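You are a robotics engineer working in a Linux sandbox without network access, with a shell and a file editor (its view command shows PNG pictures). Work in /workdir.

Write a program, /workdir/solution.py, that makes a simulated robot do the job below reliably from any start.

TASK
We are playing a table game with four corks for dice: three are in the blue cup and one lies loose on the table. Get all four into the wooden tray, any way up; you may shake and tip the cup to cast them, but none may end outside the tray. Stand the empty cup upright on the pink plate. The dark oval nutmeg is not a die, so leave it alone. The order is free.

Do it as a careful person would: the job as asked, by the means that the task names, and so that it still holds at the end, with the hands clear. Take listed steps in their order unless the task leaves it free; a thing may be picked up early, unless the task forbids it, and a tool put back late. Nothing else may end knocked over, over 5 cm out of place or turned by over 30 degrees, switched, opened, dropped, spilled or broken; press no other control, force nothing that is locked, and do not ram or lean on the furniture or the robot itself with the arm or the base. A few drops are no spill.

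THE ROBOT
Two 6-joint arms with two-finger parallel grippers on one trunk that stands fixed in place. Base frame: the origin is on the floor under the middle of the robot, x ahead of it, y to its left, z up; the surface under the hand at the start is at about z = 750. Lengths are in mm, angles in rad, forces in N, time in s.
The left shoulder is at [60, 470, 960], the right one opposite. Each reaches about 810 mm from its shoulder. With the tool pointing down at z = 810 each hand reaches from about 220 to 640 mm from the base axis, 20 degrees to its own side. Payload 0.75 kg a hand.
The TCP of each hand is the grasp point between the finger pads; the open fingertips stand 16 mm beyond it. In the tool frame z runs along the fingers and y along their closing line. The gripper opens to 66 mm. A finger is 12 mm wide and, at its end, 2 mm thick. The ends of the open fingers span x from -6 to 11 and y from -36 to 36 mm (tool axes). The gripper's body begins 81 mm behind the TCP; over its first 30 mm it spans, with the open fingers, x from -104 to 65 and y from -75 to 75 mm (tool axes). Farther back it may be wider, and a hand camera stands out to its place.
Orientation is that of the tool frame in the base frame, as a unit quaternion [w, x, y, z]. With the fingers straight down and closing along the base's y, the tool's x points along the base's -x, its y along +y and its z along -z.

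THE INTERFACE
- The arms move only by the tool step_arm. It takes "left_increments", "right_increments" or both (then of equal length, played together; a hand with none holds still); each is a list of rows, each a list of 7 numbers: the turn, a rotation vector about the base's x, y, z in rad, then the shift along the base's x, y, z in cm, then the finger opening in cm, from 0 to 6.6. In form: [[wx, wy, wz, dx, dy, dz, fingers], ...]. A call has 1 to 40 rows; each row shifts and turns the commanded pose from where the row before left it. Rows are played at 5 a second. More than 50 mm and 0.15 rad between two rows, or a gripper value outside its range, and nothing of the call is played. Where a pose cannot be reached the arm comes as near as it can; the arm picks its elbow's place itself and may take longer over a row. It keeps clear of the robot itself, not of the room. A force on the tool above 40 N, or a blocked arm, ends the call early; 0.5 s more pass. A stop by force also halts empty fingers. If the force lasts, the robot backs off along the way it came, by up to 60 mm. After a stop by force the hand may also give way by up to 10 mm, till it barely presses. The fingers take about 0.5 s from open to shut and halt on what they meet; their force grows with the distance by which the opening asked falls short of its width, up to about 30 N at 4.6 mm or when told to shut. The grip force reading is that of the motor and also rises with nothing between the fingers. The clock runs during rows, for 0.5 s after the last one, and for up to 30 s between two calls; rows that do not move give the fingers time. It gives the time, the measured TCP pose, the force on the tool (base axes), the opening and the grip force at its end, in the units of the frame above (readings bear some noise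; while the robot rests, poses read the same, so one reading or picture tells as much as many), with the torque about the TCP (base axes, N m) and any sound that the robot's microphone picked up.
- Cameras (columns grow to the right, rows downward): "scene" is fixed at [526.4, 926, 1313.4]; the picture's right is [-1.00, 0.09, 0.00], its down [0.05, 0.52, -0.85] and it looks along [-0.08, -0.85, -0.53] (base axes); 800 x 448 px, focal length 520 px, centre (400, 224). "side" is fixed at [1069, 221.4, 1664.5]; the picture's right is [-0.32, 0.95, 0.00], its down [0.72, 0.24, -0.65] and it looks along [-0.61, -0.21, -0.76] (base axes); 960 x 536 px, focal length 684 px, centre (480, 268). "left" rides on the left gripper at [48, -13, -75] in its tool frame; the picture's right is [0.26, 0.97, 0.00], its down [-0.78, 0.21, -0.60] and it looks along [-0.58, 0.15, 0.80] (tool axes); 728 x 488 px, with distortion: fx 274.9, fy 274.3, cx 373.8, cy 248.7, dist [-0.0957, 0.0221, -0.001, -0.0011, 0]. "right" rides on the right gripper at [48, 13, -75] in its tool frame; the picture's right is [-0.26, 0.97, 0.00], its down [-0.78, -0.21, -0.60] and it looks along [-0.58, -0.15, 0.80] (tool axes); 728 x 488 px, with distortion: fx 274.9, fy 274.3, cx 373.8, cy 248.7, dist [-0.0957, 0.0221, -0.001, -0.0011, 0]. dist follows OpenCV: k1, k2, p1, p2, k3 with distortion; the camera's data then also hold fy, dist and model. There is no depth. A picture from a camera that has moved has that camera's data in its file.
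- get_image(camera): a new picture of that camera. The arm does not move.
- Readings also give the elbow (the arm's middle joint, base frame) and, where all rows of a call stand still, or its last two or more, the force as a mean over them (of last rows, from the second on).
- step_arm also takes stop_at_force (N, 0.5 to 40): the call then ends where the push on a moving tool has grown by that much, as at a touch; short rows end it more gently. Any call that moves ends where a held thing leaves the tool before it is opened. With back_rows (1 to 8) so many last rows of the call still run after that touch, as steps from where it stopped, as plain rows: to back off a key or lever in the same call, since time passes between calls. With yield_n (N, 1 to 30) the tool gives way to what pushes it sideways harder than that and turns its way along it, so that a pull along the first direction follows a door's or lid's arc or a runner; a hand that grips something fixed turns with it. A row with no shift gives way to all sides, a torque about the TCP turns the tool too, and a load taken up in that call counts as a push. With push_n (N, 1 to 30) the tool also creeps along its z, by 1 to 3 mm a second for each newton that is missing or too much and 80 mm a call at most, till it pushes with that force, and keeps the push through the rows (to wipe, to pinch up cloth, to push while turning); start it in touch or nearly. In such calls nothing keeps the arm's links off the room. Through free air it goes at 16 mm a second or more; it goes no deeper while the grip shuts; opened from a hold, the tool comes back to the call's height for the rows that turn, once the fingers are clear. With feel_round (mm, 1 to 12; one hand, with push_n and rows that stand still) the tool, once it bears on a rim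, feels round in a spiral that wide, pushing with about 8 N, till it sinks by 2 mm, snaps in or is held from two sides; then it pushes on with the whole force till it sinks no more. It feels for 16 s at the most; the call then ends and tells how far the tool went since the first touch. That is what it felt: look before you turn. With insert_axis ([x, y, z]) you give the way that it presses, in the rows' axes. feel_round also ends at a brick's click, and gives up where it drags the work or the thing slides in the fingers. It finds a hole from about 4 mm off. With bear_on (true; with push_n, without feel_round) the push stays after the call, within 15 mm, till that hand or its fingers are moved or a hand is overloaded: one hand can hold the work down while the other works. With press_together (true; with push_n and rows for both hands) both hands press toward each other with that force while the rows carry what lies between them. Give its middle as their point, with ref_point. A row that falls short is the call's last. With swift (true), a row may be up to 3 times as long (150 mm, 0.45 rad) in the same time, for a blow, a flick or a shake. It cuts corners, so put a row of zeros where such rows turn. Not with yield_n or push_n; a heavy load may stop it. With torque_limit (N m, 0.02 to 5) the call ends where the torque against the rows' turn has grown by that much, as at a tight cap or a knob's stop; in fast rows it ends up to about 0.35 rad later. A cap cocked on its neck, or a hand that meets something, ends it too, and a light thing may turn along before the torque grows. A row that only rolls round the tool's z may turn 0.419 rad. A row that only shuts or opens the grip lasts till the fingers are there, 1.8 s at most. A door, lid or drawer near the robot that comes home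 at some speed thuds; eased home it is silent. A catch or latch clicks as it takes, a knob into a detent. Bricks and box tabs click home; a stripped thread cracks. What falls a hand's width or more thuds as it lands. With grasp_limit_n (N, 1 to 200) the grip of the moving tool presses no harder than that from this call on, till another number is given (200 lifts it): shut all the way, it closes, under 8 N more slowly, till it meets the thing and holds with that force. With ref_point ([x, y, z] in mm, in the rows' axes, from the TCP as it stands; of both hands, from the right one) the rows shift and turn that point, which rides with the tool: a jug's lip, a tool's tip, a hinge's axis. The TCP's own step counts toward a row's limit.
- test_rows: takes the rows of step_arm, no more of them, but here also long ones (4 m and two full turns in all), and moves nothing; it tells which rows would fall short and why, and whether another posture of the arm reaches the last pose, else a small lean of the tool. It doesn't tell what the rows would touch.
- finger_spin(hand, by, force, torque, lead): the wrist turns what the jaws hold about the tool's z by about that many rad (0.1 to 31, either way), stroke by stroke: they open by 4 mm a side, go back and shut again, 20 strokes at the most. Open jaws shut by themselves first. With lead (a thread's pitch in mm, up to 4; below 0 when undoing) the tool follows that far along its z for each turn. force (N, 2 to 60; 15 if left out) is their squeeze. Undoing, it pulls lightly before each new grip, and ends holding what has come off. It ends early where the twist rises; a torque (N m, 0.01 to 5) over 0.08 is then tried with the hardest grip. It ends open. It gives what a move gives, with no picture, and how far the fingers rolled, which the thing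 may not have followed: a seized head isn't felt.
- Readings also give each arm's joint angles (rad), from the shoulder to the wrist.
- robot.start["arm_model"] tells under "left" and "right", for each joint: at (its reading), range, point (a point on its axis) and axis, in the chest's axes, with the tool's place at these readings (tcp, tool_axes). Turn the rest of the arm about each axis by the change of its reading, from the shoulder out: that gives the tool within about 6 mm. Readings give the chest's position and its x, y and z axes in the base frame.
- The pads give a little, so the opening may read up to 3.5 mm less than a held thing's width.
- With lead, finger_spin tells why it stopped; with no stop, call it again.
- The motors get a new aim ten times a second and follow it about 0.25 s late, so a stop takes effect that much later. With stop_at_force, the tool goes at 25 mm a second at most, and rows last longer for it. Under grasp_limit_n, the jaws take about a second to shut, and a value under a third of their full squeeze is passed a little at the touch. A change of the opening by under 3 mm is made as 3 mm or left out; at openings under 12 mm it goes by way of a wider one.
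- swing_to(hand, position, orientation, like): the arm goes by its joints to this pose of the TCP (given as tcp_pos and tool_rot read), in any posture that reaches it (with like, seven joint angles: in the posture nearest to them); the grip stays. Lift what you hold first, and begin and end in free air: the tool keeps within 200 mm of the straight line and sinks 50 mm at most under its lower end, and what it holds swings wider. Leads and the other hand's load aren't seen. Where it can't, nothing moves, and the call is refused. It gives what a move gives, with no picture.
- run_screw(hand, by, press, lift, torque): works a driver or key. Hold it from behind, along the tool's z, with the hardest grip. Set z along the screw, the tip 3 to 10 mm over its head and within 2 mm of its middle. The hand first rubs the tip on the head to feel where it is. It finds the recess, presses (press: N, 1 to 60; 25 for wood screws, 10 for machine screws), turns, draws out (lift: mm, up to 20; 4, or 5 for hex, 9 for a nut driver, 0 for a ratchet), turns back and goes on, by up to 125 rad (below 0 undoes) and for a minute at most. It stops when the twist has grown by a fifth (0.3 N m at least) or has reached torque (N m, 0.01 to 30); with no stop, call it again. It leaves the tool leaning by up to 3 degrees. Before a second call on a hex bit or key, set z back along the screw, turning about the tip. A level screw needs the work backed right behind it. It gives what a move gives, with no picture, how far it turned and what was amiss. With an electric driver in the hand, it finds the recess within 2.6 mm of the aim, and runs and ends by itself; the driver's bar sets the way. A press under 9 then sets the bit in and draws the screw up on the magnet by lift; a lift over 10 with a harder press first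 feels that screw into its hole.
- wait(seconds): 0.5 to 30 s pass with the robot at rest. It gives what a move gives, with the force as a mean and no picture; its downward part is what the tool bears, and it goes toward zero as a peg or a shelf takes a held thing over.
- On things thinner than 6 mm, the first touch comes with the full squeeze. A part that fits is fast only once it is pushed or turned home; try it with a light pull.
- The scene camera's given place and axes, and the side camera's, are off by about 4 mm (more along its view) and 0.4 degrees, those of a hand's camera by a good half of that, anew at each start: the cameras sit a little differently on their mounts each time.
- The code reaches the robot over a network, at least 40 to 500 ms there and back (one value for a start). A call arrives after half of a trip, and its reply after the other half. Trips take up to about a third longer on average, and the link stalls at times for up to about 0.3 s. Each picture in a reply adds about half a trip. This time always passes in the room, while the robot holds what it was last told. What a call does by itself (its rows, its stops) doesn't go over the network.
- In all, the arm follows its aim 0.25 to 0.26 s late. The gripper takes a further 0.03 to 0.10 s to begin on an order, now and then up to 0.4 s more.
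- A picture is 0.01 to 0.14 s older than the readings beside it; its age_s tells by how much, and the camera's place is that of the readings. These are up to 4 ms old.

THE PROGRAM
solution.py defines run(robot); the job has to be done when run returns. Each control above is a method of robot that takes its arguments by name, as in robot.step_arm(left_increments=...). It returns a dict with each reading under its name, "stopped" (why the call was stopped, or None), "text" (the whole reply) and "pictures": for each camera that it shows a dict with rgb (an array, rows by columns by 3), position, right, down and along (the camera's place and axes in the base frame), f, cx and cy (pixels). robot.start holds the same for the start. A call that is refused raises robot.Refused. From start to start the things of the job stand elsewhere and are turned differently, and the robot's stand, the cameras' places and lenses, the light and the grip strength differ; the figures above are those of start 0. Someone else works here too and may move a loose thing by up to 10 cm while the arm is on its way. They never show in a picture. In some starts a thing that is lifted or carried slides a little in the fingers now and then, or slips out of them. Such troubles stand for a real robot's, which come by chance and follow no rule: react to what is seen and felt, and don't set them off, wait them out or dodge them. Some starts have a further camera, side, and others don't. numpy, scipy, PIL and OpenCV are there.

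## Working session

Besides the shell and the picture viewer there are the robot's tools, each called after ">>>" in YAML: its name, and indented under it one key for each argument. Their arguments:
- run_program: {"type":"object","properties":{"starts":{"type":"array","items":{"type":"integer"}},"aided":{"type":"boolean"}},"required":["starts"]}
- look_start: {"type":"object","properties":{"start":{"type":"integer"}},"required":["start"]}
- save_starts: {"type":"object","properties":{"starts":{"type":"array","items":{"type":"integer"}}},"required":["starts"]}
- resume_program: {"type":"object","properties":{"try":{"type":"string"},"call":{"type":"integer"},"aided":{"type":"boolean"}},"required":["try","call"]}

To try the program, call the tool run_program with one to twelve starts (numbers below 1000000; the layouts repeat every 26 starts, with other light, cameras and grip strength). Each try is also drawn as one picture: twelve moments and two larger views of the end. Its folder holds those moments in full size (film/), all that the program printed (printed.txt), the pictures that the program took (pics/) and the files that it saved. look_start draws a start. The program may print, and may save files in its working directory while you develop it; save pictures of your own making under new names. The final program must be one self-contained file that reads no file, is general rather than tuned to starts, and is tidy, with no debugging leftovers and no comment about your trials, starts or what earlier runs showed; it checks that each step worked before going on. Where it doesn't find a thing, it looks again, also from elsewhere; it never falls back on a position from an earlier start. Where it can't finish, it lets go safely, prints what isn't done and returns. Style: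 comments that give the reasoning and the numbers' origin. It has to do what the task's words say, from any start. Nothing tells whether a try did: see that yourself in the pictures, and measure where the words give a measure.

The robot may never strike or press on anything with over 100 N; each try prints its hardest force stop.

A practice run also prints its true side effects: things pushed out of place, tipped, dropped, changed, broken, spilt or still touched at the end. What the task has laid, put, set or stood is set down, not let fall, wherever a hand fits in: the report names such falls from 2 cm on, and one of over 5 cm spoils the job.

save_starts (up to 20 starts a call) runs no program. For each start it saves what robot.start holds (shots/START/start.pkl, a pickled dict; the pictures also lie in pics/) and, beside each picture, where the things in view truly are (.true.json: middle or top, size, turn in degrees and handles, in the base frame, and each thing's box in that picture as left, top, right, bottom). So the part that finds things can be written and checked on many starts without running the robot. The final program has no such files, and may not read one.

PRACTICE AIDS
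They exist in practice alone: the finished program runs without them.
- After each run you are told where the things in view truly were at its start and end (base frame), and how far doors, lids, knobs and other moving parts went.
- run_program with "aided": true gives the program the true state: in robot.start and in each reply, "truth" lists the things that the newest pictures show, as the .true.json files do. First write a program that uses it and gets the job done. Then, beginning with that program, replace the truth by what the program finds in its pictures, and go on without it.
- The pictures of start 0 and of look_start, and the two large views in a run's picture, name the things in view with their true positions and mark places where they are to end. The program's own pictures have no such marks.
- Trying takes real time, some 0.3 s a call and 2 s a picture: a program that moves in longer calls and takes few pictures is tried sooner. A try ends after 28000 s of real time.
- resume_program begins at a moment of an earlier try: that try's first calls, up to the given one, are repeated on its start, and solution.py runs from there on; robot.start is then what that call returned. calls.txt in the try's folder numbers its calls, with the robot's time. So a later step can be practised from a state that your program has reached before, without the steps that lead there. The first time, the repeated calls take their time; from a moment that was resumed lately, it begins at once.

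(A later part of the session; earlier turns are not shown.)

```bash
cd /workdir && cat src/b_world.py
```

```text
# ---------------------------------------------------------------- what is known of the table

class Belief:
    """Kalman filter over the states of its members: cameras and things."""

    def __init__(self, *members):
        self.members, self.cov = [], np.zeros((0, 0))
        for member in members:
            self.add(member)

    def span(self, member):
        first = sum(len(m.state) for m in self.members[:self.members.index(member)])
        return slice(first, first + len(member.state))

    def add(self, member):
        self.members.append(member)
        self.cov = block_diag(self.cov, np.diag(np.square(member.DOUBT)))

    def remove(self, member):
        self.cov = np.delete(np.delete(self.cov, self.span(member), 0), self.span(member), 1)
        self.members.remove(member)

    def loosen(self, member, doubt):
        self.cov[self.span(member), self.span(member)] += np.diag(np.square(doubt))

    @property
    def mean(self):
        return np.concatenate([member.state for member in self.members])

    @mean.setter
    def mean(self, values):
        for member in self.members:
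            member.state = values[self.span(member)].copy()

    def fit(self, view, things, spread, camera=None, screens=(), head_start=None):
        """Draw the things' outlines onto the picture's edges, from about spread pixels off.

        Moves the members' states, the camera's too if one is given, and returns the new covariance.
        """
        prior, cov = self.mean, self.cov
        if head_start is not None:
            self.mean = prior + head_start
        for spread in [*np.geomspace(max(spread, 2.0), 2.0, 2 + int(spread / 2)), 2.0]:
            if camera:
                gain = camera.locate(view)
            rows, misses = [], []
            for thing in things:
                edges, _ = view.visible(thing, [*things, *screens])
                if len(edges) < 8:
                    continue
                offsets, sure, pull = view.measure(edges, spread)
                row = np.zeros((len(edges), len(prior)))
                row[:, self.span(thing)] = np.c_[pull, np.cross(edges[:, POINT] - thing.place, pull)[:, 2]]
                if camera:
                    row[:, self.span(camera)] = -np.c_[pull, np.cross(edges[:, POINT] - view.eye, pull)] @ gain
                # Neighbouring points share their errors, so each is trusted less than its sharpness suggests.
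                noise = np.hypot(spread, 0.8 * length(pull))
                weight = np.sqrt(sure) / (1 + (offsets / (0.7 * noise)) ** 2) / noise
                rows.append(row * weight[:, None])
                misses.append(offsets * weight)
            if not rows:
                break
            rows, misses = np.concatenate(rows), np.concatenate(misses)
            cov = np.linalg.solve(np.eye(len(prior)) + self.cov @ rows.T @ rows, self.cov)
            self.mean = prior + cov @ rows.T @ (misses + rows @ (self.mean - prior))
        if camera:
            camera.locate(view)
        return (cov + cov.T) / 2


class FixedCamera:
    """State: shift and turn from its given place, which is off by about 4 mm and 0.4 degrees."""
    DOUBT = (5.0,) * 3 + (0.006,) * 3
    DRIFT = (0.3,) * 3 + (0.0003,) * 3

    def __init__(self, name, picture):
        self.name, self.given, self.state = name, View(picture), np.zeros(6)

    def view(self, picture):
        return View(picture)

    def locate(self, view):
        """Put the view where the state says; give its shift and turn for each unit of state."""
        view.eye, view.axes = self.given.eye + self.state[:3], self.given.axes @ turn(self.state[3:]).T
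        return np.eye(6)


class World:
    """Where the cup, the plate and the tray are, and where the cameras truly are."""
    MIDDLE, REACH = np.array([480.0, 0.0, TABLE]), 560  # covers all that the arms can get at
    FOUND, LOST = 0.5, 0.3  # support of a true outline is 0.6 to 0.9, that of a wrong one about 0.2

    def __init__(self, cameras):
        self.belief = Belief(*cameras)
        self.known = {}

    cup = property(lambda self: self.known.get(Cup))
    plate = property(lambda self: self.known.get(Plate))
    tray = property(lambda self: self.known.get(Tray))
    things = property(lambda self: list(self.known.values()))

    def forget(self, kind):
        if kind in self.known:
            self.belief.remove(self.known.pop(kind))

    def learn(self, thing):
        self.forget(type(thing))
        self.known[type(thing)] = thing
        self.belief.add(thing)

    def ground(self, places):
        """Height of what a thing at these places would rest on."""
        level = np.full(np.shape(places)[:-1], TABLE)
        if self.tray:
            level += Tray.FLOOR * (self.tray.room(places) > 0)
        if self.plate:
            level += Plate.WELL * (apart(places, self.plate.place) < Plate.RADIUS - 10)
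        return level

    def take_in(self, camera, picture):
        """Bring everything up to date with a picture. The view's seen lists the kinds that it confirms."""
        view = camera.view(picture)
        self.belief.loosen(camera, camera.DRIFT)
        for thing in self.things:
            self.belief.loosen(thing, (0.7, 0.7, 0.1, 0.02 if thing is self.cup else 0.002))
        camera.locate(view)

        # A trial fit places the camera well enough to tell which things are not where they were.
        prior, before = self.belief.mean, camera.state
        self.align(view, camera)
        aligned = {member: member.state for member in self.belief.members}
        view.seen, found = set(), []
        for kind in (Tray, Plate, Cup):
            thing = self.known.get(kind)
            support, share = view.support(thing, self.things) if thing else (0.0, 1.0)
            if support < self.FOUND and share > 0.3:
                other, better = self.search(view, kind)
                if better > max(self.FOUND, support + 0.15):
                    found.append(other)
                    support = better
            if support > self.LOST:
                view.seen.add(kind)
        self.belief.mean = prior
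        for thing in found:
            self.learn(thing)
        head_start = np.concatenate([aligned.get(m, m.state) - m.state for m in self.belief.members])
        seen = [thing for thing in self.things if type(thing) in view.seen]
        self.belief.cov = self.belief.fit(view, seen, 3, camera, self.things, head_start)
        if Cup in view.seen:
            self.find_handle(view)
        return view

    def align(self, view, camera):
        """Fit from the best of many guesses that are drawn from the present doubt."""
        parts = [(thing, view.visible(thing, self.things)[0]) for thing in self.things]
        parts = [(thing, edges[::1 + len(edges) // 60]) for thing, edges in parts if len(edges) >= 8]
        if not parts:
            return
        prior = self.belief.mean
        guesses = np.random.default_rng(0).multivariate_normal(0 * prior, self.belief.cov, 3000, check_valid="ignore")
        guesses[0] = 0
        moves = guesses[:, self.belief.span(camera)] @ camera.locate(view).T
        points = np.concatenate([edges[:, POINT] + guesses[:, None, self.belief.span(thing)][..., :3]
                                 for thing, edges in parts], 1)
        pixels = view.project(points - moves[:, None, :3] - np.cross(moves[:, None, 3:], points - view.eye))
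        edges = np.concatenate([edges for _, edges in parts])
        spread = np.clip(0.5 * np.median(length(pixels - pixels[0])), 3, 8)
        scores = view.agreement(pixels, view.normals(edges)[1] * spread, edges[:, CUE])
        results = []
        for guess in guesses[[0, *np.argsort(-scores)[:int(spread) - 1]]]:
            self.belief.mean = prior
            self.belief.fit(view, self.things, spread, camera, head_start=guess)
            results.append((sum(view.support(thing, self.things)[0] * len(edges) for thing, edges in parts),
                            self.belief.mean))
        self.belief.mean = max(results, key=lambda result: result[0])[1]
        camera.locate(view)

    def search(self, view, kind):
        """The best match for a cup, plate or tray anywhere in the view, and its support."""
        step = {Cup: 7, Plate: 10, Tray: 18}[kind]
        known = self.known.get(kind)
        # Someone may have moved it by 10 cm; the cup may also have slipped from the hand.
        places = grid(known.place, 140, step) if known and kind is not Cup else grid(self.MIDDLE, self.REACH, step)
        places[:, 2] = self.ground(places) if kind is Cup else TABLE
        places = places[kind().likely(view, places)]
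        hits = []
        for yaw in np.arange(0, np.pi, 0.1) if kind is Tray else [known.yaw if known else 0.0]:
            scores = view.sweep(kind(yaw=yaw), places, step)
            hits += [(scores[i], kind(places[i], yaw)) for i in np.argsort(-scores)[:3]]
        others = [thing for thing in self.things if thing is not known]
        best = None, 0.0
        for _, thing in sorted(hits, key=lambda hit: -hit[0])[:6]:
            Belief(thing).fit(view, [thing], 0.7 * step * view.scale(thing.place), screens=others)
            if kind is Cup:
                thing.state[3] = self.handle_yaw(view, thing)[0]
            support, share = view.support(thing, others)
            if share > 0.4 and support > best[1]:
                best = thing, support
        return best

    def handle_yaw(self, view, cup):
        """The way that the handle seems to point, and the support for that."""
        others = [thing for thing in self.things if not isinstance(thing, Cup)]
        yaws = cup.yaw + np.arange(0, 2 * np.pi, 0.05)
        tips = view.colours(cup.place + heading(yaws)[:, None] * [[52], [57], [62]] + 56 * UP) @ BLUE
        results = []
        for yaw in yaws[[0, *np.argsort(-tips.mean(1))[:40]]]:
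            support, share = view.support(Handle(cup.place, yaw), others)
            results.append((yaw, support * min(1.0, share / 0.6)))
        return max(results, key=lambda result: result[1])

    def find_handle(self, view):
        support, _ = view.support(Handle(self.cup.place, self.cup.yaw))
        if support < self.LOST:
            yaw, support = self.handle_yaw(view, self.cup)
            if support > self.FOUND:
                self.belief.loosen(self.cup, (0, 0, 0, 0.1))
                self.cup.state[3] = yaw
        if support > self.FOUND:
            view.seen.add(Handle)

    def corks(self, view, middle=MIDDLE, reach=REACH):
        """The corks outside the cup that the view shows within reach of middle, clearest first."""
        step = 3.5
        places = grid(middle, reach, step)
        places[:, 2] = self.ground(places)
        places = places[view.shows(view.project(places + 12 * UP))]
        screens = [thing for thing in (self.cup, self.tray) if thing]
        places = places[Cork().likely(view, places + 12 * UP)] if len(places) else places
        places = places[~hidden(places + 12 * UP, view.eye, [s for thing in screens for s in thing.solids()])]
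        if self.tray:  # no cork rests within a wall
            places = places[np.abs(self.tray.room(places) + Tray.WALL / 2) > Tray.WALL / 2 + 6]
        postures = [Cork(), Cork(tilt=np.pi)] + [Cork(yaw=yaw, tilt=Cork.LYING) for yaw in np.arange(9) * 2 * np.pi / 9]
        scores = np.array([view.sweep(cork, places + cork.rest_height * UP, step) for cork in postures])
        found = []
        for _ in range(12):
            if not scores.size or scores.max() < 0.35:
                break
            near = apart(places, places[scores.max(0).argmax()]) < 18
            fits = []
            for k in np.argsort(-scores[:, near].max(1))[:4]:
                like = postures[k]
                place = places[near][scores[k, near].argmax()] + like.rest_height * UP
                for yaw in (like.yaw, like.yaw + np.pi) if like.lying else (0.0,):
                    cork = Cork(place, yaw, like.tilt)
                    Belief(cork).fit(view, [cork], step * view.scale(place), screens=screens)
                    support, share = view.support(cork, screens)
                    cork.support = support * min(1.0, share / 0.7)
                    fits.append(cork)
            scores[:, near] = 0
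            found.append(max(fits, key=lambda cork: cork.support))
        corks = []
        for cork in sorted(found, key=lambda cork: -cork.support):
            if self.is_cork(view, cork) and all(apart(cork.place, other.place) > 16 for other in corks):
                corks.append(cork)
        return corks

    @staticmethod
    def cork_colours(view, cork):
        axis = cork.rotation[:, 2]
        across = spokes(8) @ view.axes
        body = view.colours(cork.place + np.array([-9, 0, 9])[:, None, None] * axis + 5 * across).reshape(-1, 3)
        top = view.colours((cork.place + cork.rest_height * UP * (0.8 if cork.lying else 1) + 3 * spokes(6))[None])[0]
        around = view.colours((cork.place + 30 * spokes(16) @ view.axes)[None])[0]
        return np.median(body, 0), np.median(top, 0), np.median(around, 0)

    def is_cork(self, view, cork):
        body, top, around = self.cork_colours(view, cork)
        return cork.support > 0.55 and (top - around) @ LIGHT > -0.5 and top @ TAN > 0.25

    def cup_is_empty(self, view):
        """Whether the view shows nothing tan in the cup; None where it can't see down into it."""
        mouth = self.cup.place + Cup.HEIGHT * UP
        inside = grid(mouth, Cup.RADIUS - 8, 2)
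        if Cup not in view.seen or apart(view.eye, mouth) > 0.9 * (view.eye - mouth)[2]:
            return None
        if view.shows(view.project(inside)).mean() < 0.9:
            return None
        return np.mean(view.colours(inside[None]) @ BLUE < -0.15) < 0.015
```

```bash
cd /workdir && cat src/c_arm.py
```

```text
# ---------------------------------------------------------------- the arms

# Place of the TCP; tilt of the fingers from straight down; the way they tilt, counted from
# the line from the shoulder to the TCP; roll about the fingers. Without skew the whole arm
# stays in one plane, where the wrist can pass through its straight posture without spinning.
Pose = namedtuple("Pose", "place tilt skew roll", defaults=(0.0, 0.0))


class Arm:
    """An arm and its camera. State: the offsets of the six joints, then a shift and a turn of the tool."""
    # The readings are off by some mm and 2 to 6 degrees, nearly all of it in the wrist.
    DOUBT = (0.012,) * 3 + (0.05,) * 3 + (5.0,) * 3 + (0.006,) * 3
    DRIFT = (0.0,) * 6 + (1.2,) * 3 + (0.005,) * 3  # what fixed offsets leave unexplained
    JOINTS = [0, 1, 3, 4, 5, 6]  # the third of the seven readings is a dummy

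    def __init__(self, robot, name):
        self.robot, self.name, self.state = robot, name, np.zeros(12)
        model, chest = robot.start["arm_model"][name], np.round(robot.start["chest position"])
        self.at, self.limits = (np.array(model[key])[self.JOINTS] for key in ("at", "range"))
        self.pivots = np.array(model["point"])[self.JOINTS] + chest
        self.axes = unit(np.array(model["axis"])[self.JOINTS])
        self.shoulder = self.pivots[1]
        # The model's tool pose bears noise; by design it lies on the last joint's axis.
        rotation = Rotation.from_matrix(np.transpose(model["tool_axes"])).as_matrix()
        along = self.axes[5] * np.sign(self.axes[5] @ rotation[:, 2])
        self.tool = (self.pivots[4] + along * (along @ (model["tcp"] + chest - self.pivots[4])),
                     turn(np.cross(rotation[:, 2], along)) @ rotation)
        self.read(robot.start)
        self.opening = min(self.gap, 66.0)
        self.command = None  # joints of the commanded pose, once swing has pinned it down
        self.pose = Pose(self.place, 0.0)
        self.seat_camera(robot.start["pictures"][name])

    def read(self, reply):
        self.joints = np.array(reply[self.name + "_joint angles"])[self.JOINTS]
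        self.gap = reply[self.name + "_finger_gap"]

    # -- kinematics

    def chain(self, joints):
        """The TCP, the tool's rotation, and the TCP's shift and turn for each rad of each joint."""
        rotation, shift, axes, pivots = np.eye(3), np.zeros(3), [], []
        for axis, pivot, angle in zip(self.axes, self.pivots, joints - self.at):
            axes.append(rotation @ axis)
            pivots.append(rotation @ pivot + shift)
            rotation = rotation @ turn(axis * angle)
            shift = pivots[-1] - rotation @ pivot
        tcp = rotation @ self.tool[0] + shift
        return tcp, rotation @ self.tool[1], np.c_[np.cross(axes, tcp - np.array(pivots)), axes].T

    def true_chain(self, joints):
        tcp, rotation, gain = self.chain(joints + self.state[:6])
        return tcp + rotation @ self.state[6:9], rotation @ turn(self.state[9:]), gain

    @property
    def place(self):
        return self.true_chain(self.joints)[0]

    def bearing(self, place):
        return np.arctan2(place[1] - self.shoulder[1], place[0] - self.shoulder[0])

    def polar(self, bearing, radius, z):
        return np.r_[(self.shoulder + radius * heading(bearing))[:2], z]

    def rotation(self, pose):
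        yaw = self.bearing(pose.place) + pose.skew
        return turn(UP * yaw) @ turn([0, np.pi - pose.tilt, 0]) @ turn(UP * pose.roll)

    def backed(self, pose, back=0.0, up=0.0):
        """The pose drawn back along the fingers and raised, with the tool turned as before."""
        place = pose.place - back * self.rotation(pose)[:, 2] + up * UP
        skew = pose.skew + self.bearing(pose.place) - self.bearing(place)
        return pose._replace(place=place, skew=skew)

    def solve(self, pose):
        """Joint readings that truly put the tool at the pose, or None."""
        rotation = self.rotation(pose)
        spin = np.sign(self.axes[5] @ self.tool[1][:, 2])
        joints = np.array([self.bearing(pose.place) * self.axes[0, 2], 0.5, 1.5, 0, 0.9 - pose.tilt,
                           spin * (pose.roll - pose.skew)])
        # A rad counts as much as the hand's length. A weak pull on the forearm's roll keeps
        # it from spinning for the sake of a degree where the wrist is nearly straight.
        weights, pull = np.array([1, 1, 1, 200, 200, 200]), np.array([0, 0, 0, 15, 0, 0])
        for _ in range(60):
            tcp, reached, gain = self.true_chain(joints)
            miss = np.r_[pose.place - tcp, turn_vector(rotation @ reached.T)] * weights
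            gain = np.vstack([gain * weights[:, None], pull])
            wanted = np.r_[miss, -pull @ (joints + self.state[:6])]
            step = np.linalg.solve(gain.T @ gain + (50 + miss @ miss) * np.eye(6), gain.T @ wanted)
            joints = joints + step
            if length(step) < 2e-4:
                break
        within = np.all((joints > self.limits[:, 0] + 0.02) & (joints < self.limits[:, 1] - 0.02))
        bent = joints[2] > 0.35  # the elbow keeps some play for the friction's lead
        return joints if within and bent and length(miss[:3]) < 1 and length(miss[3:]) < 12 else None

    def body(self, pose, opening):
        """Points on the fingers and the gripper's body, for testing clearance."""
        fingers = np.reshape([Fingers(opening).corners(side) for side in (1, -1)], (2, -1, 4, 3))
        between = [fingers[:, :-1] * share + fingers[:, 1:] * (1 - share) for share in (0.33, 0.67)]
        rails = list(product((-30, 0, 30), np.linspace(-75, 75, 11), (-81, -111)))
        brackets = list(product(np.linspace(-104, 65, 12), (-25, -8, 8, 25), (-81, -96, -111)))
        points = np.concatenate([np.reshape(part, (-1, 3)) for part in (fingers, between, rails, brackets)])
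        return points @ self.rotation(pose).T + pose.place

    # -- the hand's camera

    def seat_camera(self, picture):
        """Find how the camera sits on the hand (some mm off its given place) from the fingers that it sees."""
        view, fingers = View(picture), Fingers(self.gap)
        tcp, rotation, _ = self.chain(self.joints)
        view.eye, view.axes = (view.eye - tcp) @ rotation, view.axes @ rotation
        Belief(fingers).fit(view, [fingers], 10)
        self.seat = view.eye - fingers.place, view.axes

    def view(self, picture):
        view = View(picture)
        view.eye, view.axes = self.seat
        view.mask_out([solid(Fingers(self.gap).corners(side, 3.0)) for side in (1, -1)])
        return view

    def locate(self, view):
        """Put the view where the state says; give its shift and turn for each unit of state."""
        tcp, rotation, gain = self.true_chain(self.joints)
        view.eye, view.axes = tcp + rotation @ self.seat[0], self.seat[1] @ rotation.T
        gain = np.c_[gain, block_diag(rotation, rotation)]
        gain[:3] += np.cross(gain[3:].T, view.eye - tcp).T
        return gain

    # -- moving

    def need(self, pose):
        joints = self.solve(pose)
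        if joints is None:
            raise Stuck(f"the {self.name} hand can't reach {np.round(pose.place)}")
        return joints

    def swing(self, pose):
        """Go through free air by the joints. This also pins down the commanded pose."""
        self.swing_joints(self.need(pose))
        self.pose = pose

    def swing_joints(self, joints):
        tcp, rotation, _ = self.chain(joints)
        self.command = None
        reply = self.robot.swing_to(hand=self.name, position=tcp.tolist(), like=np.insert(joints, 2, 0).tolist(),
                                    orientation=np.roll(Rotation.from_matrix(rotation).as_quat(), 1).tolist())
        self.read(reply)
        if reply["stopped"]:
            raise Stuck(f"the {self.name} arm stopped: {reply['stopped']}")
        self.command = joints

    def move(self, *poses, speed=100.0):
        """Go through the poses along straight lines, at speed mm a second."""
        path, last = [self.joints], self.pose._replace(place=self.place)
        for pose in poses:
            count = int(max(length(pose.place - last.place) / 40, length(np.subtract(pose[1:], last[1:])) / 0.4)) + 1
            for share in np.arange(1, count + 1) / count:
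                path.append(self.need(Pose(*(a + (b - a) * share for a, b in zip(last, pose)))))
            last = pose
        if self.command is None:
            self.swing_joints(self.joints + self.lead_limits(self.joints).mean(0))
        self.pose = last
        commands = self.with_lead(self.paced(path, speed))
        if not self.play(commands + commands[-1:]):
            # The robot's own solver can balk at a straight wrist; going by the joints can't.
            ahead = int(np.argmin([length(self.chain(joints)[0] - self.chain(self.joints)[0])
                                   + 100 * abs(joints[3] + joints[5] - self.joints[3] - self.joints[5]) for joints in path]))
            for joints in path[min(ahead + 1, len(path) - 1):]:
                self.swing_joints(joints + self.lead_limits(joints).mean(0))

    def paced(self, path, speed):
        """Joints for each row of 0.2 s; a row turns the tool by 0.11 rad at most."""
        chains = [self.chain(joints) for joints in path]
        rows = np.cumsum([0] + [max(length(b[0] - a[0]) / (0.2 * speed), length(turn_vector(b[1] @ a[1].T)) / 0.11, 1e-6)
                                for a, b in zip(chains, chains[1:])])
        ticks = np.linspace(0, rows[-1], int(rows[-1]) + 2)
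        return np.transpose([np.interp(ticks, rows, column) for column in np.transpose(path)])

    def lead_limits(self, joints):
        """How far each joint's command has to lead it to turn it down or up against its friction.

        Measured by stepping the joints to and fro; the shoulder's grows with the arm's reach.
        """
        reach = apart(self.chain(joints)[0], self.shoulder)
        return np.array([[-0.002, -0.004 - 7e-5 * reach, -0.012, 0, -0.007, 0], [0.002, -0.004, 0.003, 0, 0.003, 0]])

    def with_lead(self, path):
        lead, commands = self.command - self.joints, []
        for before, joints in zip(path, path[1:]):
            # The lead changes by 0.02 a row at most, so that rows keep within their limit.
            lead = np.clip(lead + np.clip(6 * (joints - before), -0.02, 0.02), *self.lead_limits(joints))
            commands.append(joints + lead)
        return commands

    def play(self, commands, **options):
        """Play one row for each commanded set of joints. False where the arm fell short."""
        for first in range(0, len(commands), 40):
            batch = commands[first:first + 40]
            chains = [self.chain(joints) for joints in [self.command, *batch]]
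            rows = [[*turn_vector(b[1] @ a[1].T).tolist(), *((b[0] - a[0]) / 10).tolist(), self.opening / 10]
                    for a, b in zip(chains, chains[1:])]
            self.command = None
            reply = self.robot.step_arm(**{self.name + "_increments": rows}, **options)
            self.read(reply)
            if reply["stopped"]:
                raise Stuck(f"the {self.name} arm stopped: {reply['stopped']}")
            if "out of reach" in reply["text"]:
                return False
            self.command = batch[-1]
        return True

    def settle(self, pose, speed=40.0):
        """Move, then work off what friction has left, down to 2 mm."""
        for _ in range(3):
            self.move(pose, speed=speed)
            if length(self.place - pose.place) < 2:
                break

    def grip(self, *openings):
        """Take the fingers through these openings, without moving the arm."""
        for self.opening in openings:
            self.read(self.robot.step_arm(**{self.name + "_increments": [[0] * 6 + [self.opening / 10]] * 2}))
```

```bash
cd /workdir && cat src/d_job.py src/z_harness.py; cat tr.py mont.py t1.py
```

```text
# ---------------------------------------------------------------- the job

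class Job:
    # The stand that bears the arms; its front edge overhangs the table.
    STAND = solid(list(product((-200, 172), (-610, 610), (775, 835))))
    CUP_TILT = 1.13
    CUP_HOLD = (58.0, 46.0)

    def __init__(self, robot):
        self.robot = robot
        self.left, self.right = Arm(robot, "left"), Arm(robot, "right")
        self.fixed = [FixedCamera(name, picture) for name, picture in robot.start["pictures"].items()
                      if name not in ("left", "right")]
        self.world = World([self.left, self.right, *self.fixed])
        self.corks, self.empty = [], None

    def look(self, camera):
        return self.world.take_in(camera, self.robot.get_image(camera=camera.name)["pictures"][camera.name])

    def note_corks(self, view):
        for cork in self.world.corks(view):
            if all(apart(cork.place, other.place) > 16 for other in self.corks):
                self.corks.append(cork)

    def overlook(self, arm, place):
        radius = np.clip(apart(place, arm.shoulder) - 150, 330, 600)
        arm.swing(Pose(arm.polar(arm.bearing(place), radius, 1010), 0.45))
        return self.look(arm)

    def survey(self):
        world, arm = self.world, self.left
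        self.corks = []
        if arm.opening < 66:
            arm.grip(66)
        for place in (world.cup.place, world.tray.place):
            view = self.overlook(arm, place)
            self.note_corks(view)
            empty = world.cup_is_empty(view)
            if empty is not None:
                self.empty = empty

    def obstacles(self, but=None):
        cup = self.world.cup
        solids = [self.STAND] + [s for thing in self.world.things + self.corks if thing is not but for s in thing.solids()]
        if cup and cup is not but:
            solids.append(placed(Cup.handle_shape, cup.rotation, cup.place))
        return solids

    def cork_grasp(self, arm, cork, yaw, tilt):
        rotation = turn(UP * yaw) @ turn([0, np.pi - tilt, 0])
        place = cork.place - rotation @ [2.5, 0, 7]
        lowest = (place + rotation @ [10, 0, 16])[2] - (cork.place[2] - cork.rest_height)
        place -= rotation[:, 2] * max(0.0, 2 - lowest) / np.cos(tilt)
        return Pose(place, tilt, wrap(yaw - arm.bearing(place)))

    def plan_cork(self, arm, cork):
        bearing, obstacles, plans = arm.bearing(cork.place), self.obstacles(cork), []
        skews = wrap(cork.yaw - bearing + np.arange(4) * np.pi / 2) if cork.lying else np.linspace(-1.2, 1.2, 9)
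        for skew, tilt in product(skews[np.abs(skews) < 1.7], (0.15, 0.3, 0.45, 0.6, 0.75, 0.9)):
            grasp = self.cork_grasp(arm, cork, bearing + skew, tilt)
            poses = [grasp, arm.backed(grasp, 45), arm.backed(grasp, 110), arm.backed(grasp, 0, 40), arm.backed(grasp, 0, 110)]
            room = clearance(np.concatenate([arm.body(pose, 44) for pose in poses]), obstacles)
            plans.append((min(room, 15) - 4 * abs(skew) - 10 * abs(tilt - 0.45), room, bearing + skew, tilt, poses))
        for _, room, yaw, tilt, poses in sorted(plans, key=lambda plan: -plan[0]):
            if room > 2 and all(joints is not None and joints[4] > 0.2 for joints in map(arm.solve, poses)):
                return yaw, tilt
        return None

    def pick_cork(self, arm, cork, yaw, tilt):
        grasp = self.cork_grasp(arm, cork, yaw, tilt)
        arm.swing(arm.backed(grasp, 110, 50))
        arm.opening = 44
        for back in (110, 40, 0):
            if back:
                arm.move(arm.backed(grasp, back))
            else:
                arm.settle(grasp)
            found = self.world.corks(self.look(arm), cork.place, 20)
            if not found:
                raise Stuck("the cork is not where it was seen")
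            cork = found[0]
            grasp = self.cork_grasp(arm, cork, yaw, tilt)
        if length(grasp.place - arm.place) > 3.5:
            arm.settle(grasp)
        arm.grip(0)
        if not 12 < arm.gap < 32:
            raise Stuck("the fingers missed the cork")
        return grasp

    def lay_cork(self, arm, grasp):
        tray = self.world.tray
        spots = grid(tray.place, 260, 15) + UP * Tray.FLOOR
        spots = spots[tray.room(spots) > 65]
        for spot in sorted(spots, key=lambda spot: apart(spot, grasp.place) + apart(spot, arm.shoulder)):
            release = Pose(spot + UP * (grasp.place[2] - self.world.ground(grasp.place) + 3), max(grasp.tilt, 0.45))
            over = arm.backed(release, 0, 95)
            if clearance(arm.body(release, 44), self.obstacles()) > 15 and arm.solve(over) is not None:
                break
        else:
            raise Stuck("no free spot in the tray is within reach")
        arm.move(arm.backed(grasp, 0, 105), over)
        if arm.gap < 12:
            raise Stuck("the cork slipped from the fingers")
        arm.move(release, speed=70)
        arm.grip(40)
        arm.move(arm.backed(release, 40, 10), arm.backed(release, 80, 80))

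    def cup_grasp(self, arm, place, yaw=None):
        out = heading(arm.bearing(place) + np.pi if yaw is None else yaw)
        tcp = place + self.CUP_HOLD[0] * out + self.CUP_HOLD[1] * UP
        return Pose(tcp, self.CUP_TILT, 0.0 if yaw is None else wrap(yaw + np.pi - arm.bearing(tcp)))

    def pick_cup(self, arm):
        world = self.world
        grasp = self.cup_grasp(arm, world.cup.place, world.cup.yaw)
        arm.swing(arm.backed(grasp, 90, 90)._replace(skew=0.0))
        arm.opening = 44
        for back, up in ((90, 45), (45, 20), (0, 0)):
            if back:
                arm.move(arm.backed(grasp, back, up))
            else:
                arm.settle(grasp)
            before = world.cup.place
            if Cup not in self.look(arm).seen or apart(world.cup.place, before) > 15:
                raise Stuck("the cup is not where it was seen")
            grasp = self.cup_grasp(arm, world.cup.place, world.cup.yaw)
        if length(grasp.place - arm.place) > 2.5:
            arm.settle(grasp)
        arm.grip(14, 0)
        if not 2.5 < arm.gap < 12:
            raise Stuck("the fingers missed the cup's handle")
        world.forget(Cup)
        return grasp

    def cast(self, arm, grasp):
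        tray = self.world.tray
        spots = grid(tray.place, 160, 10)
        spots = spots[tray.room(spots) > 115]
        near = np.min([apart(spots, cork.place) for cork in self.corks] + [np.full(len(spots), 90)], 0)
        spot = spots[np.argmin(apart(spots, tray.place) + 2 * np.maximum(apart(spots, arm.shoulder) - 680, 0) - 3 * near)]
        over = arm.backed(self.cup_grasp(arm, spot), 0, 88)
        arm.move(arm.backed(grasp, 0, 30), arm.backed(grasp, 0, 85)._replace(skew=0.0), speed=50)
        self.look(arm)
        arm.move(over, speed=80)
        self.look(arm)
        tipped = over._replace(roll=-2.8)
        arm.move(tipped, arm.backed(tipped, 0, 35))
        self.look(arm)
        arm.move(arm.backed(over, 0, 35))

    def stand_cup(self, arm):
        world = self.world
        down = self.cup_grasp(arm, world.plate.place + Plate.WELL * UP)
        radius = apart(down.place, arm.shoulder)
        arm.move(down._replace(place=arm.polar(arm.bearing(down.place), min(radius - 130, 600), 885)))
        self.look(arm)
        down = self.cup_grasp(arm, world.plate.place + Plate.WELL * UP)
        arm.move(arm.backed(down, 40, 30))
        self.look(arm)
        down = self.cup_grasp(arm, world.plate.place + Plate.WELL * UP)
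        arm.move(arm.backed(down, 0, 20), arm.backed(down, 0, -1), speed=40)
        self.look(arm)
        arm.grip(14, 40)
        world.learn(Cup(world.plate.place + Plate.WELL * UP, arm.bearing(down.place) + np.pi))
        arm.move(arm.backed(down, 50, 5), arm.backed(down, 130, 70))

    def do(self):
        world, arm = self.world, self.left
        for camera in self.fixed:
            world.take_in(camera, self.robot.start["pictures"][camera.name])
        self.right.swing(Pose(self.right.polar(0.0, 270, 1080), 0.0))
        self.survey()
        for cork in [cork for cork in self.corks if world.tray.room(cork.place) < 0]:
            self.lay_cork(arm, self.pick_cork(arm, cork, *self.plan_cork(arm, cork)))
        self.survey()
        self.cast(arm, self.pick_cup(arm))
        self.stand_cup(arm)
        self.survey()


def run(robot):
    Job(robot).do()


# ======== development harness (not part of the final program)
import pickle as _pk, time as _tm, traceback as _tb, builtins as _bi
np.set_printoptions(precision=1, suppress=True, linewidth=200)
_LOG = [None]
def _log(*a):
    if _LOG[0] == 'stdout': _bi.print(*a); return
    with open('log.txt', 'a') as f: _bi.print(*a, file=f)
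def print(*a):
    _log('PRINT', *a)
    if _LOG[0] != 'stdout': _bi.print(*a)
class _Rec:
    def __init__(s, r):
        s.r = r; s.Refused = r.Refused; s.calls = []; s.last = set()
        s.start = dict(r.start)
        if NOSIDE: s.start['pictures'] = {k: v for k, v in r.start['pictures'].items() if k != 'side'}
        s.truth(s.start)
    def truth(s, o):
        T = {(t['name'][:4], *[int(v) for v in t['centre']], int(t['tilt']), int(t['yaw'])) for t in o.get('truth') or [] if 'centre' in t}
        if T - s.last: _log('      TRUE', *[' '.join(map(str, t)) + ';' for t in sorted(T - s.last)])
        s.last |= T
    def __getattr__(s, n):
        def f(**kw):
            try: o = getattr(s.r, n)(**kw)
            except s.r.Refused as e:
                s.calls.append((n, kw, str(e))); _log('  REFUSED', n, e); raise
            s.calls.append((n, kw, dict(o)))
            if 't' in o:
                h = kw.get('hand') or ('right' if 'right_increments' in kw else 'left')
                extra = [l for l in o['text'].split('\n') if not l.startswith(('left_', 'right_', 'chest', 't:', 'left joints', 'right joints', 'truth'))]
                _log(f"  {len(s.calls)} {n[:5]} {h[0]} t{o['t']}", np.array(o[h + '_tcp_pos']).round().astype(int), 'q', np.degrees(o[h + '_joint angles'])[[0,1,3,4,5,6]].round().astype(int), 'F', np.round(o[h + '_contact_force']).astype(int), 'gap', o[h + '_finger_gap'], o['stopped'] or '', extra or '')
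            s.truth(o)
            return o
        return f
def _wrap(c, n, show):
    g = getattr(c, n, None)
    if g is None: return
    def f(*a, **k):
        t = _tm.process_time(); r = g(*a, **k); show(r, _tm.process_time() - t, *a); return r
    setattr(c, n, f)
def _enter(c, n):
    g = getattr(c, n)
    def f(*a, **k):
        _log('>', n)
        try: return g(*a, **k)
        except Stuck as e: _log('< STUCK', n, e); raise
    setattr(c, n, f)
_VIEWS = []
def _ti(v, t, w, cam, pic):
    import copy
    v.things = [copy.deepcopy(x) for x in w.things]; v.cam = cam.name; v.found = []
    if _LOG[0] == 'stdout': _VIEWS.append(v)
    _log(f'    look{len(_VIEWS) - 1 if _VIEWS else ""} {cam.name} {t:.1f}s', *[f"{type(x).__name__}{'' if type(x) in v.seen else '?'}{x.place}{np.degrees(x.yaw) % 360:.0f} s%.2f/%.2f" % v.support(x, w.things) for x in w.things], 'H' if Handle in v.seen else '')
_wrap(World, 'take_in', _ti)
def _ck(r, t, w, v, *a):
    v.found = getattr(v, 'found', []) + r
    _log(f'    corks {t:.1f}s', *[f'{c.place} {np.degrees(c.tilt):.0f} {np.degrees(wrap(c.yaw)):.0f} s{c.support:.2f};' for c in r])
_wrap(World, 'corks', _ck)
_wrap(World, 'cup_is_empty', lambda r, t, *a: r is not None and _log('    empty', r))
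_wrap(Arm, 'settle', lambda r, t, arm, pose, *a: _log('    settled', arm.place - pose.place, 'at', pose.place, np.round(pose[1:], 2).tolist()))
for _n in 'survey pick_cork lay_cork pick_cup cast stand_cup recover turn_cup right_cup search_wide'.split():
    if hasattr(Job, _n): _enter(Job, _n)
_run = run
def run(robot):
    r = _Rec(robot)
    try: _run(r)
    except Exception:
        _log(_tb.format_exc()); _bi.print('EXC', _tb.format_exc()[-200:])
    finally:
        if _LOG[0] != 'stdout': _pk.dump((r.start, r.calls), open('rec.pkl', 'wb'))
import json,glob,pickle,numpy as np
def truth(s):
    out={}
    for f in sorted(glob.glob(f'shots/{s}/pics/*.true.json')):
        for t in json.load(open(f))['things']:
            k=(t['name'],tuple(t.get('centre',t.get('top'))))
            out[k]=t
    return list(out.values())
def start(s): return pickle.load(open(f'shots/{s}/start.pkl','rb'))
if __name__=='__main__':
  for s in range(28):
    st=start(s)
    print('==',s,list(st['pictures']),st['left_tcp_pos'],st['right_tcp_pos'],st['chest position'],'scene',st['pictures']['scene']['position'], st['pictures'].get('side',{}).get('position'))
    for t in sorted(truth(s),key=lambda t:t['name']):
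        if t['name']=='cork' and t['centre'][2]>790: continue
        print('   ',t['name'],t.get('centre',t.get('top')),t['size'],t['yaw'],t.get('tilt'),t.get('handles','') if 'cup' in t['name'] else '')
import cv2,sys,numpy as np
def mont(ims,cols,w,labels=None):
    out=[]
    h=max(int(i.shape[0]*w/i.shape[1]) for i in ims)
    for k,i in enumerate(ims):
        r=cv2.resize(i,(w,int(i.shape[0]*w/i.shape[1])),interpolation=cv2.INTER_AREA if w<i.shape[1] else cv2.INTER_CUBIC)
        c=np.zeros((h,w,3),np.uint8); c[:r.shape[0]]=r
        if labels: cv2.putText(c,str(labels[k]),(4,16),0,0.55,(0,255,0),1,cv2.LINE_AA)
        out.append(c)
    while len(out)%cols: out.append(np.zeros_like(out[0]))
    return np.vstack([np.hstack(out[i:i+cols]) for i in range(0,len(out),cols)])
if __name__=='__main__':
    o,cols,w=sys.argv[1],int(sys.argv[2]),int(sys.argv[3])
    fs=sys.argv[4:]
    cv2.imwrite(o,mont([cv2.imread(f) for f in fs],cols,w,['/'.join(f.replace('/pics','').split('/')[-2:]) for f in fs]))
from core import *
import tr,time,sys
np.set_printoptions(precision=1,suppress=True,linewidth=170)
def truth(s):
    o={}
    for t in tr.truth(s):
        a=np.radians(t['yaw']);n=t['name']
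        if n=='teacup':o[Cup]=np.r_[(np.array(t['centre'])-13.5*heading(a))[:2],750,a]
        if n=='side plate':o[Plate]=np.r_[t['centre'][:2],750,0]
        if n=='serving tray':o[Tray]=np.r_[t['top'][:2],750,a]
    return o
if __name__=='__main__':
  for s in range(int(sys.argv[1]),int(sys.argv[2])):
    st=tr.start(s);T=truth(s)
    for n in('scene',):
        c=FixedCamera(n,st['pictures'][n]);w=World([c]);t=time.time();v=w.take_in(c,st['pictures'][n])
        print(s,n,'%.1fs'%(time.time()-t),*[f'{k.__name__} '+(f'{apart(w.known[k].place,T[k][:3]):.0f}mm {np.degrees(wrap((w.known[k].yaw-T[k][3])*(1+(k is Tray)))/(1+(k is Tray))):.0f}d s{v.support(w.known[k],w.things)[0]:.2f}' if k in w.known else 'NONE') for k in(Cup,Plate,Tray)],Handle in v.seen)
```

```bash
cd /workdir && ls runs/007_start1 runs/007_start1/pics | head -70; python3 mont.py v/m.jpg 2 800 start0/pics/000_scene.png start0/pics/000_side.png start0/pics/000_left.png start0/pics/000_right.png
```

```text
runs/007_start1:
calls.txt
film
film.png
log.txt
pics
printed.txt
snap_left01_left_over.pkl
snap_left02_scene_.pkl
snap_left03_left_overshut.pkl
snap_left04_left_tray.pkl
snap_left05_left_traylow.pkl
snap_left06_left_top130.pkl
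snap_left07_left_top60.pkl
snap_left08_left_cork170.pkl
snap_left09_left_cork90.pkl
snap_left10_left_h0.pkl
snap_left11_left_h1.pkl
snap_left12_left_h2.pkl
snap_left13_left_h3.pkl
snap_left14_left_plate.pkl
snap_left15_scene_.pkl
snap_right01_right_over.pkl
solution.py

runs/007_start1/pics:
000_left.json
000_left.png
000_right.json
000_right.png
000_scene.json
000_scene.png
000_side.json
000_side.png
002_right.json
002_right.png
006_left.json
006_left.png
007_scene.json
007_scene.png
009_left.json
009_left.png
011_left.json
011_left.png
014_left.json
014_left.png
018_left.json
018_left.png
020_left.json
020_left.png
024_left.json
024_left.png
026_left.json
026_left.png
030_left.json
030_left.png
032_left.json
032_left.png
034_left.json
034_left.png
037_left.json
037_left.png
039_left.json
039_left.png
040_scene.json
040_scene.png
```

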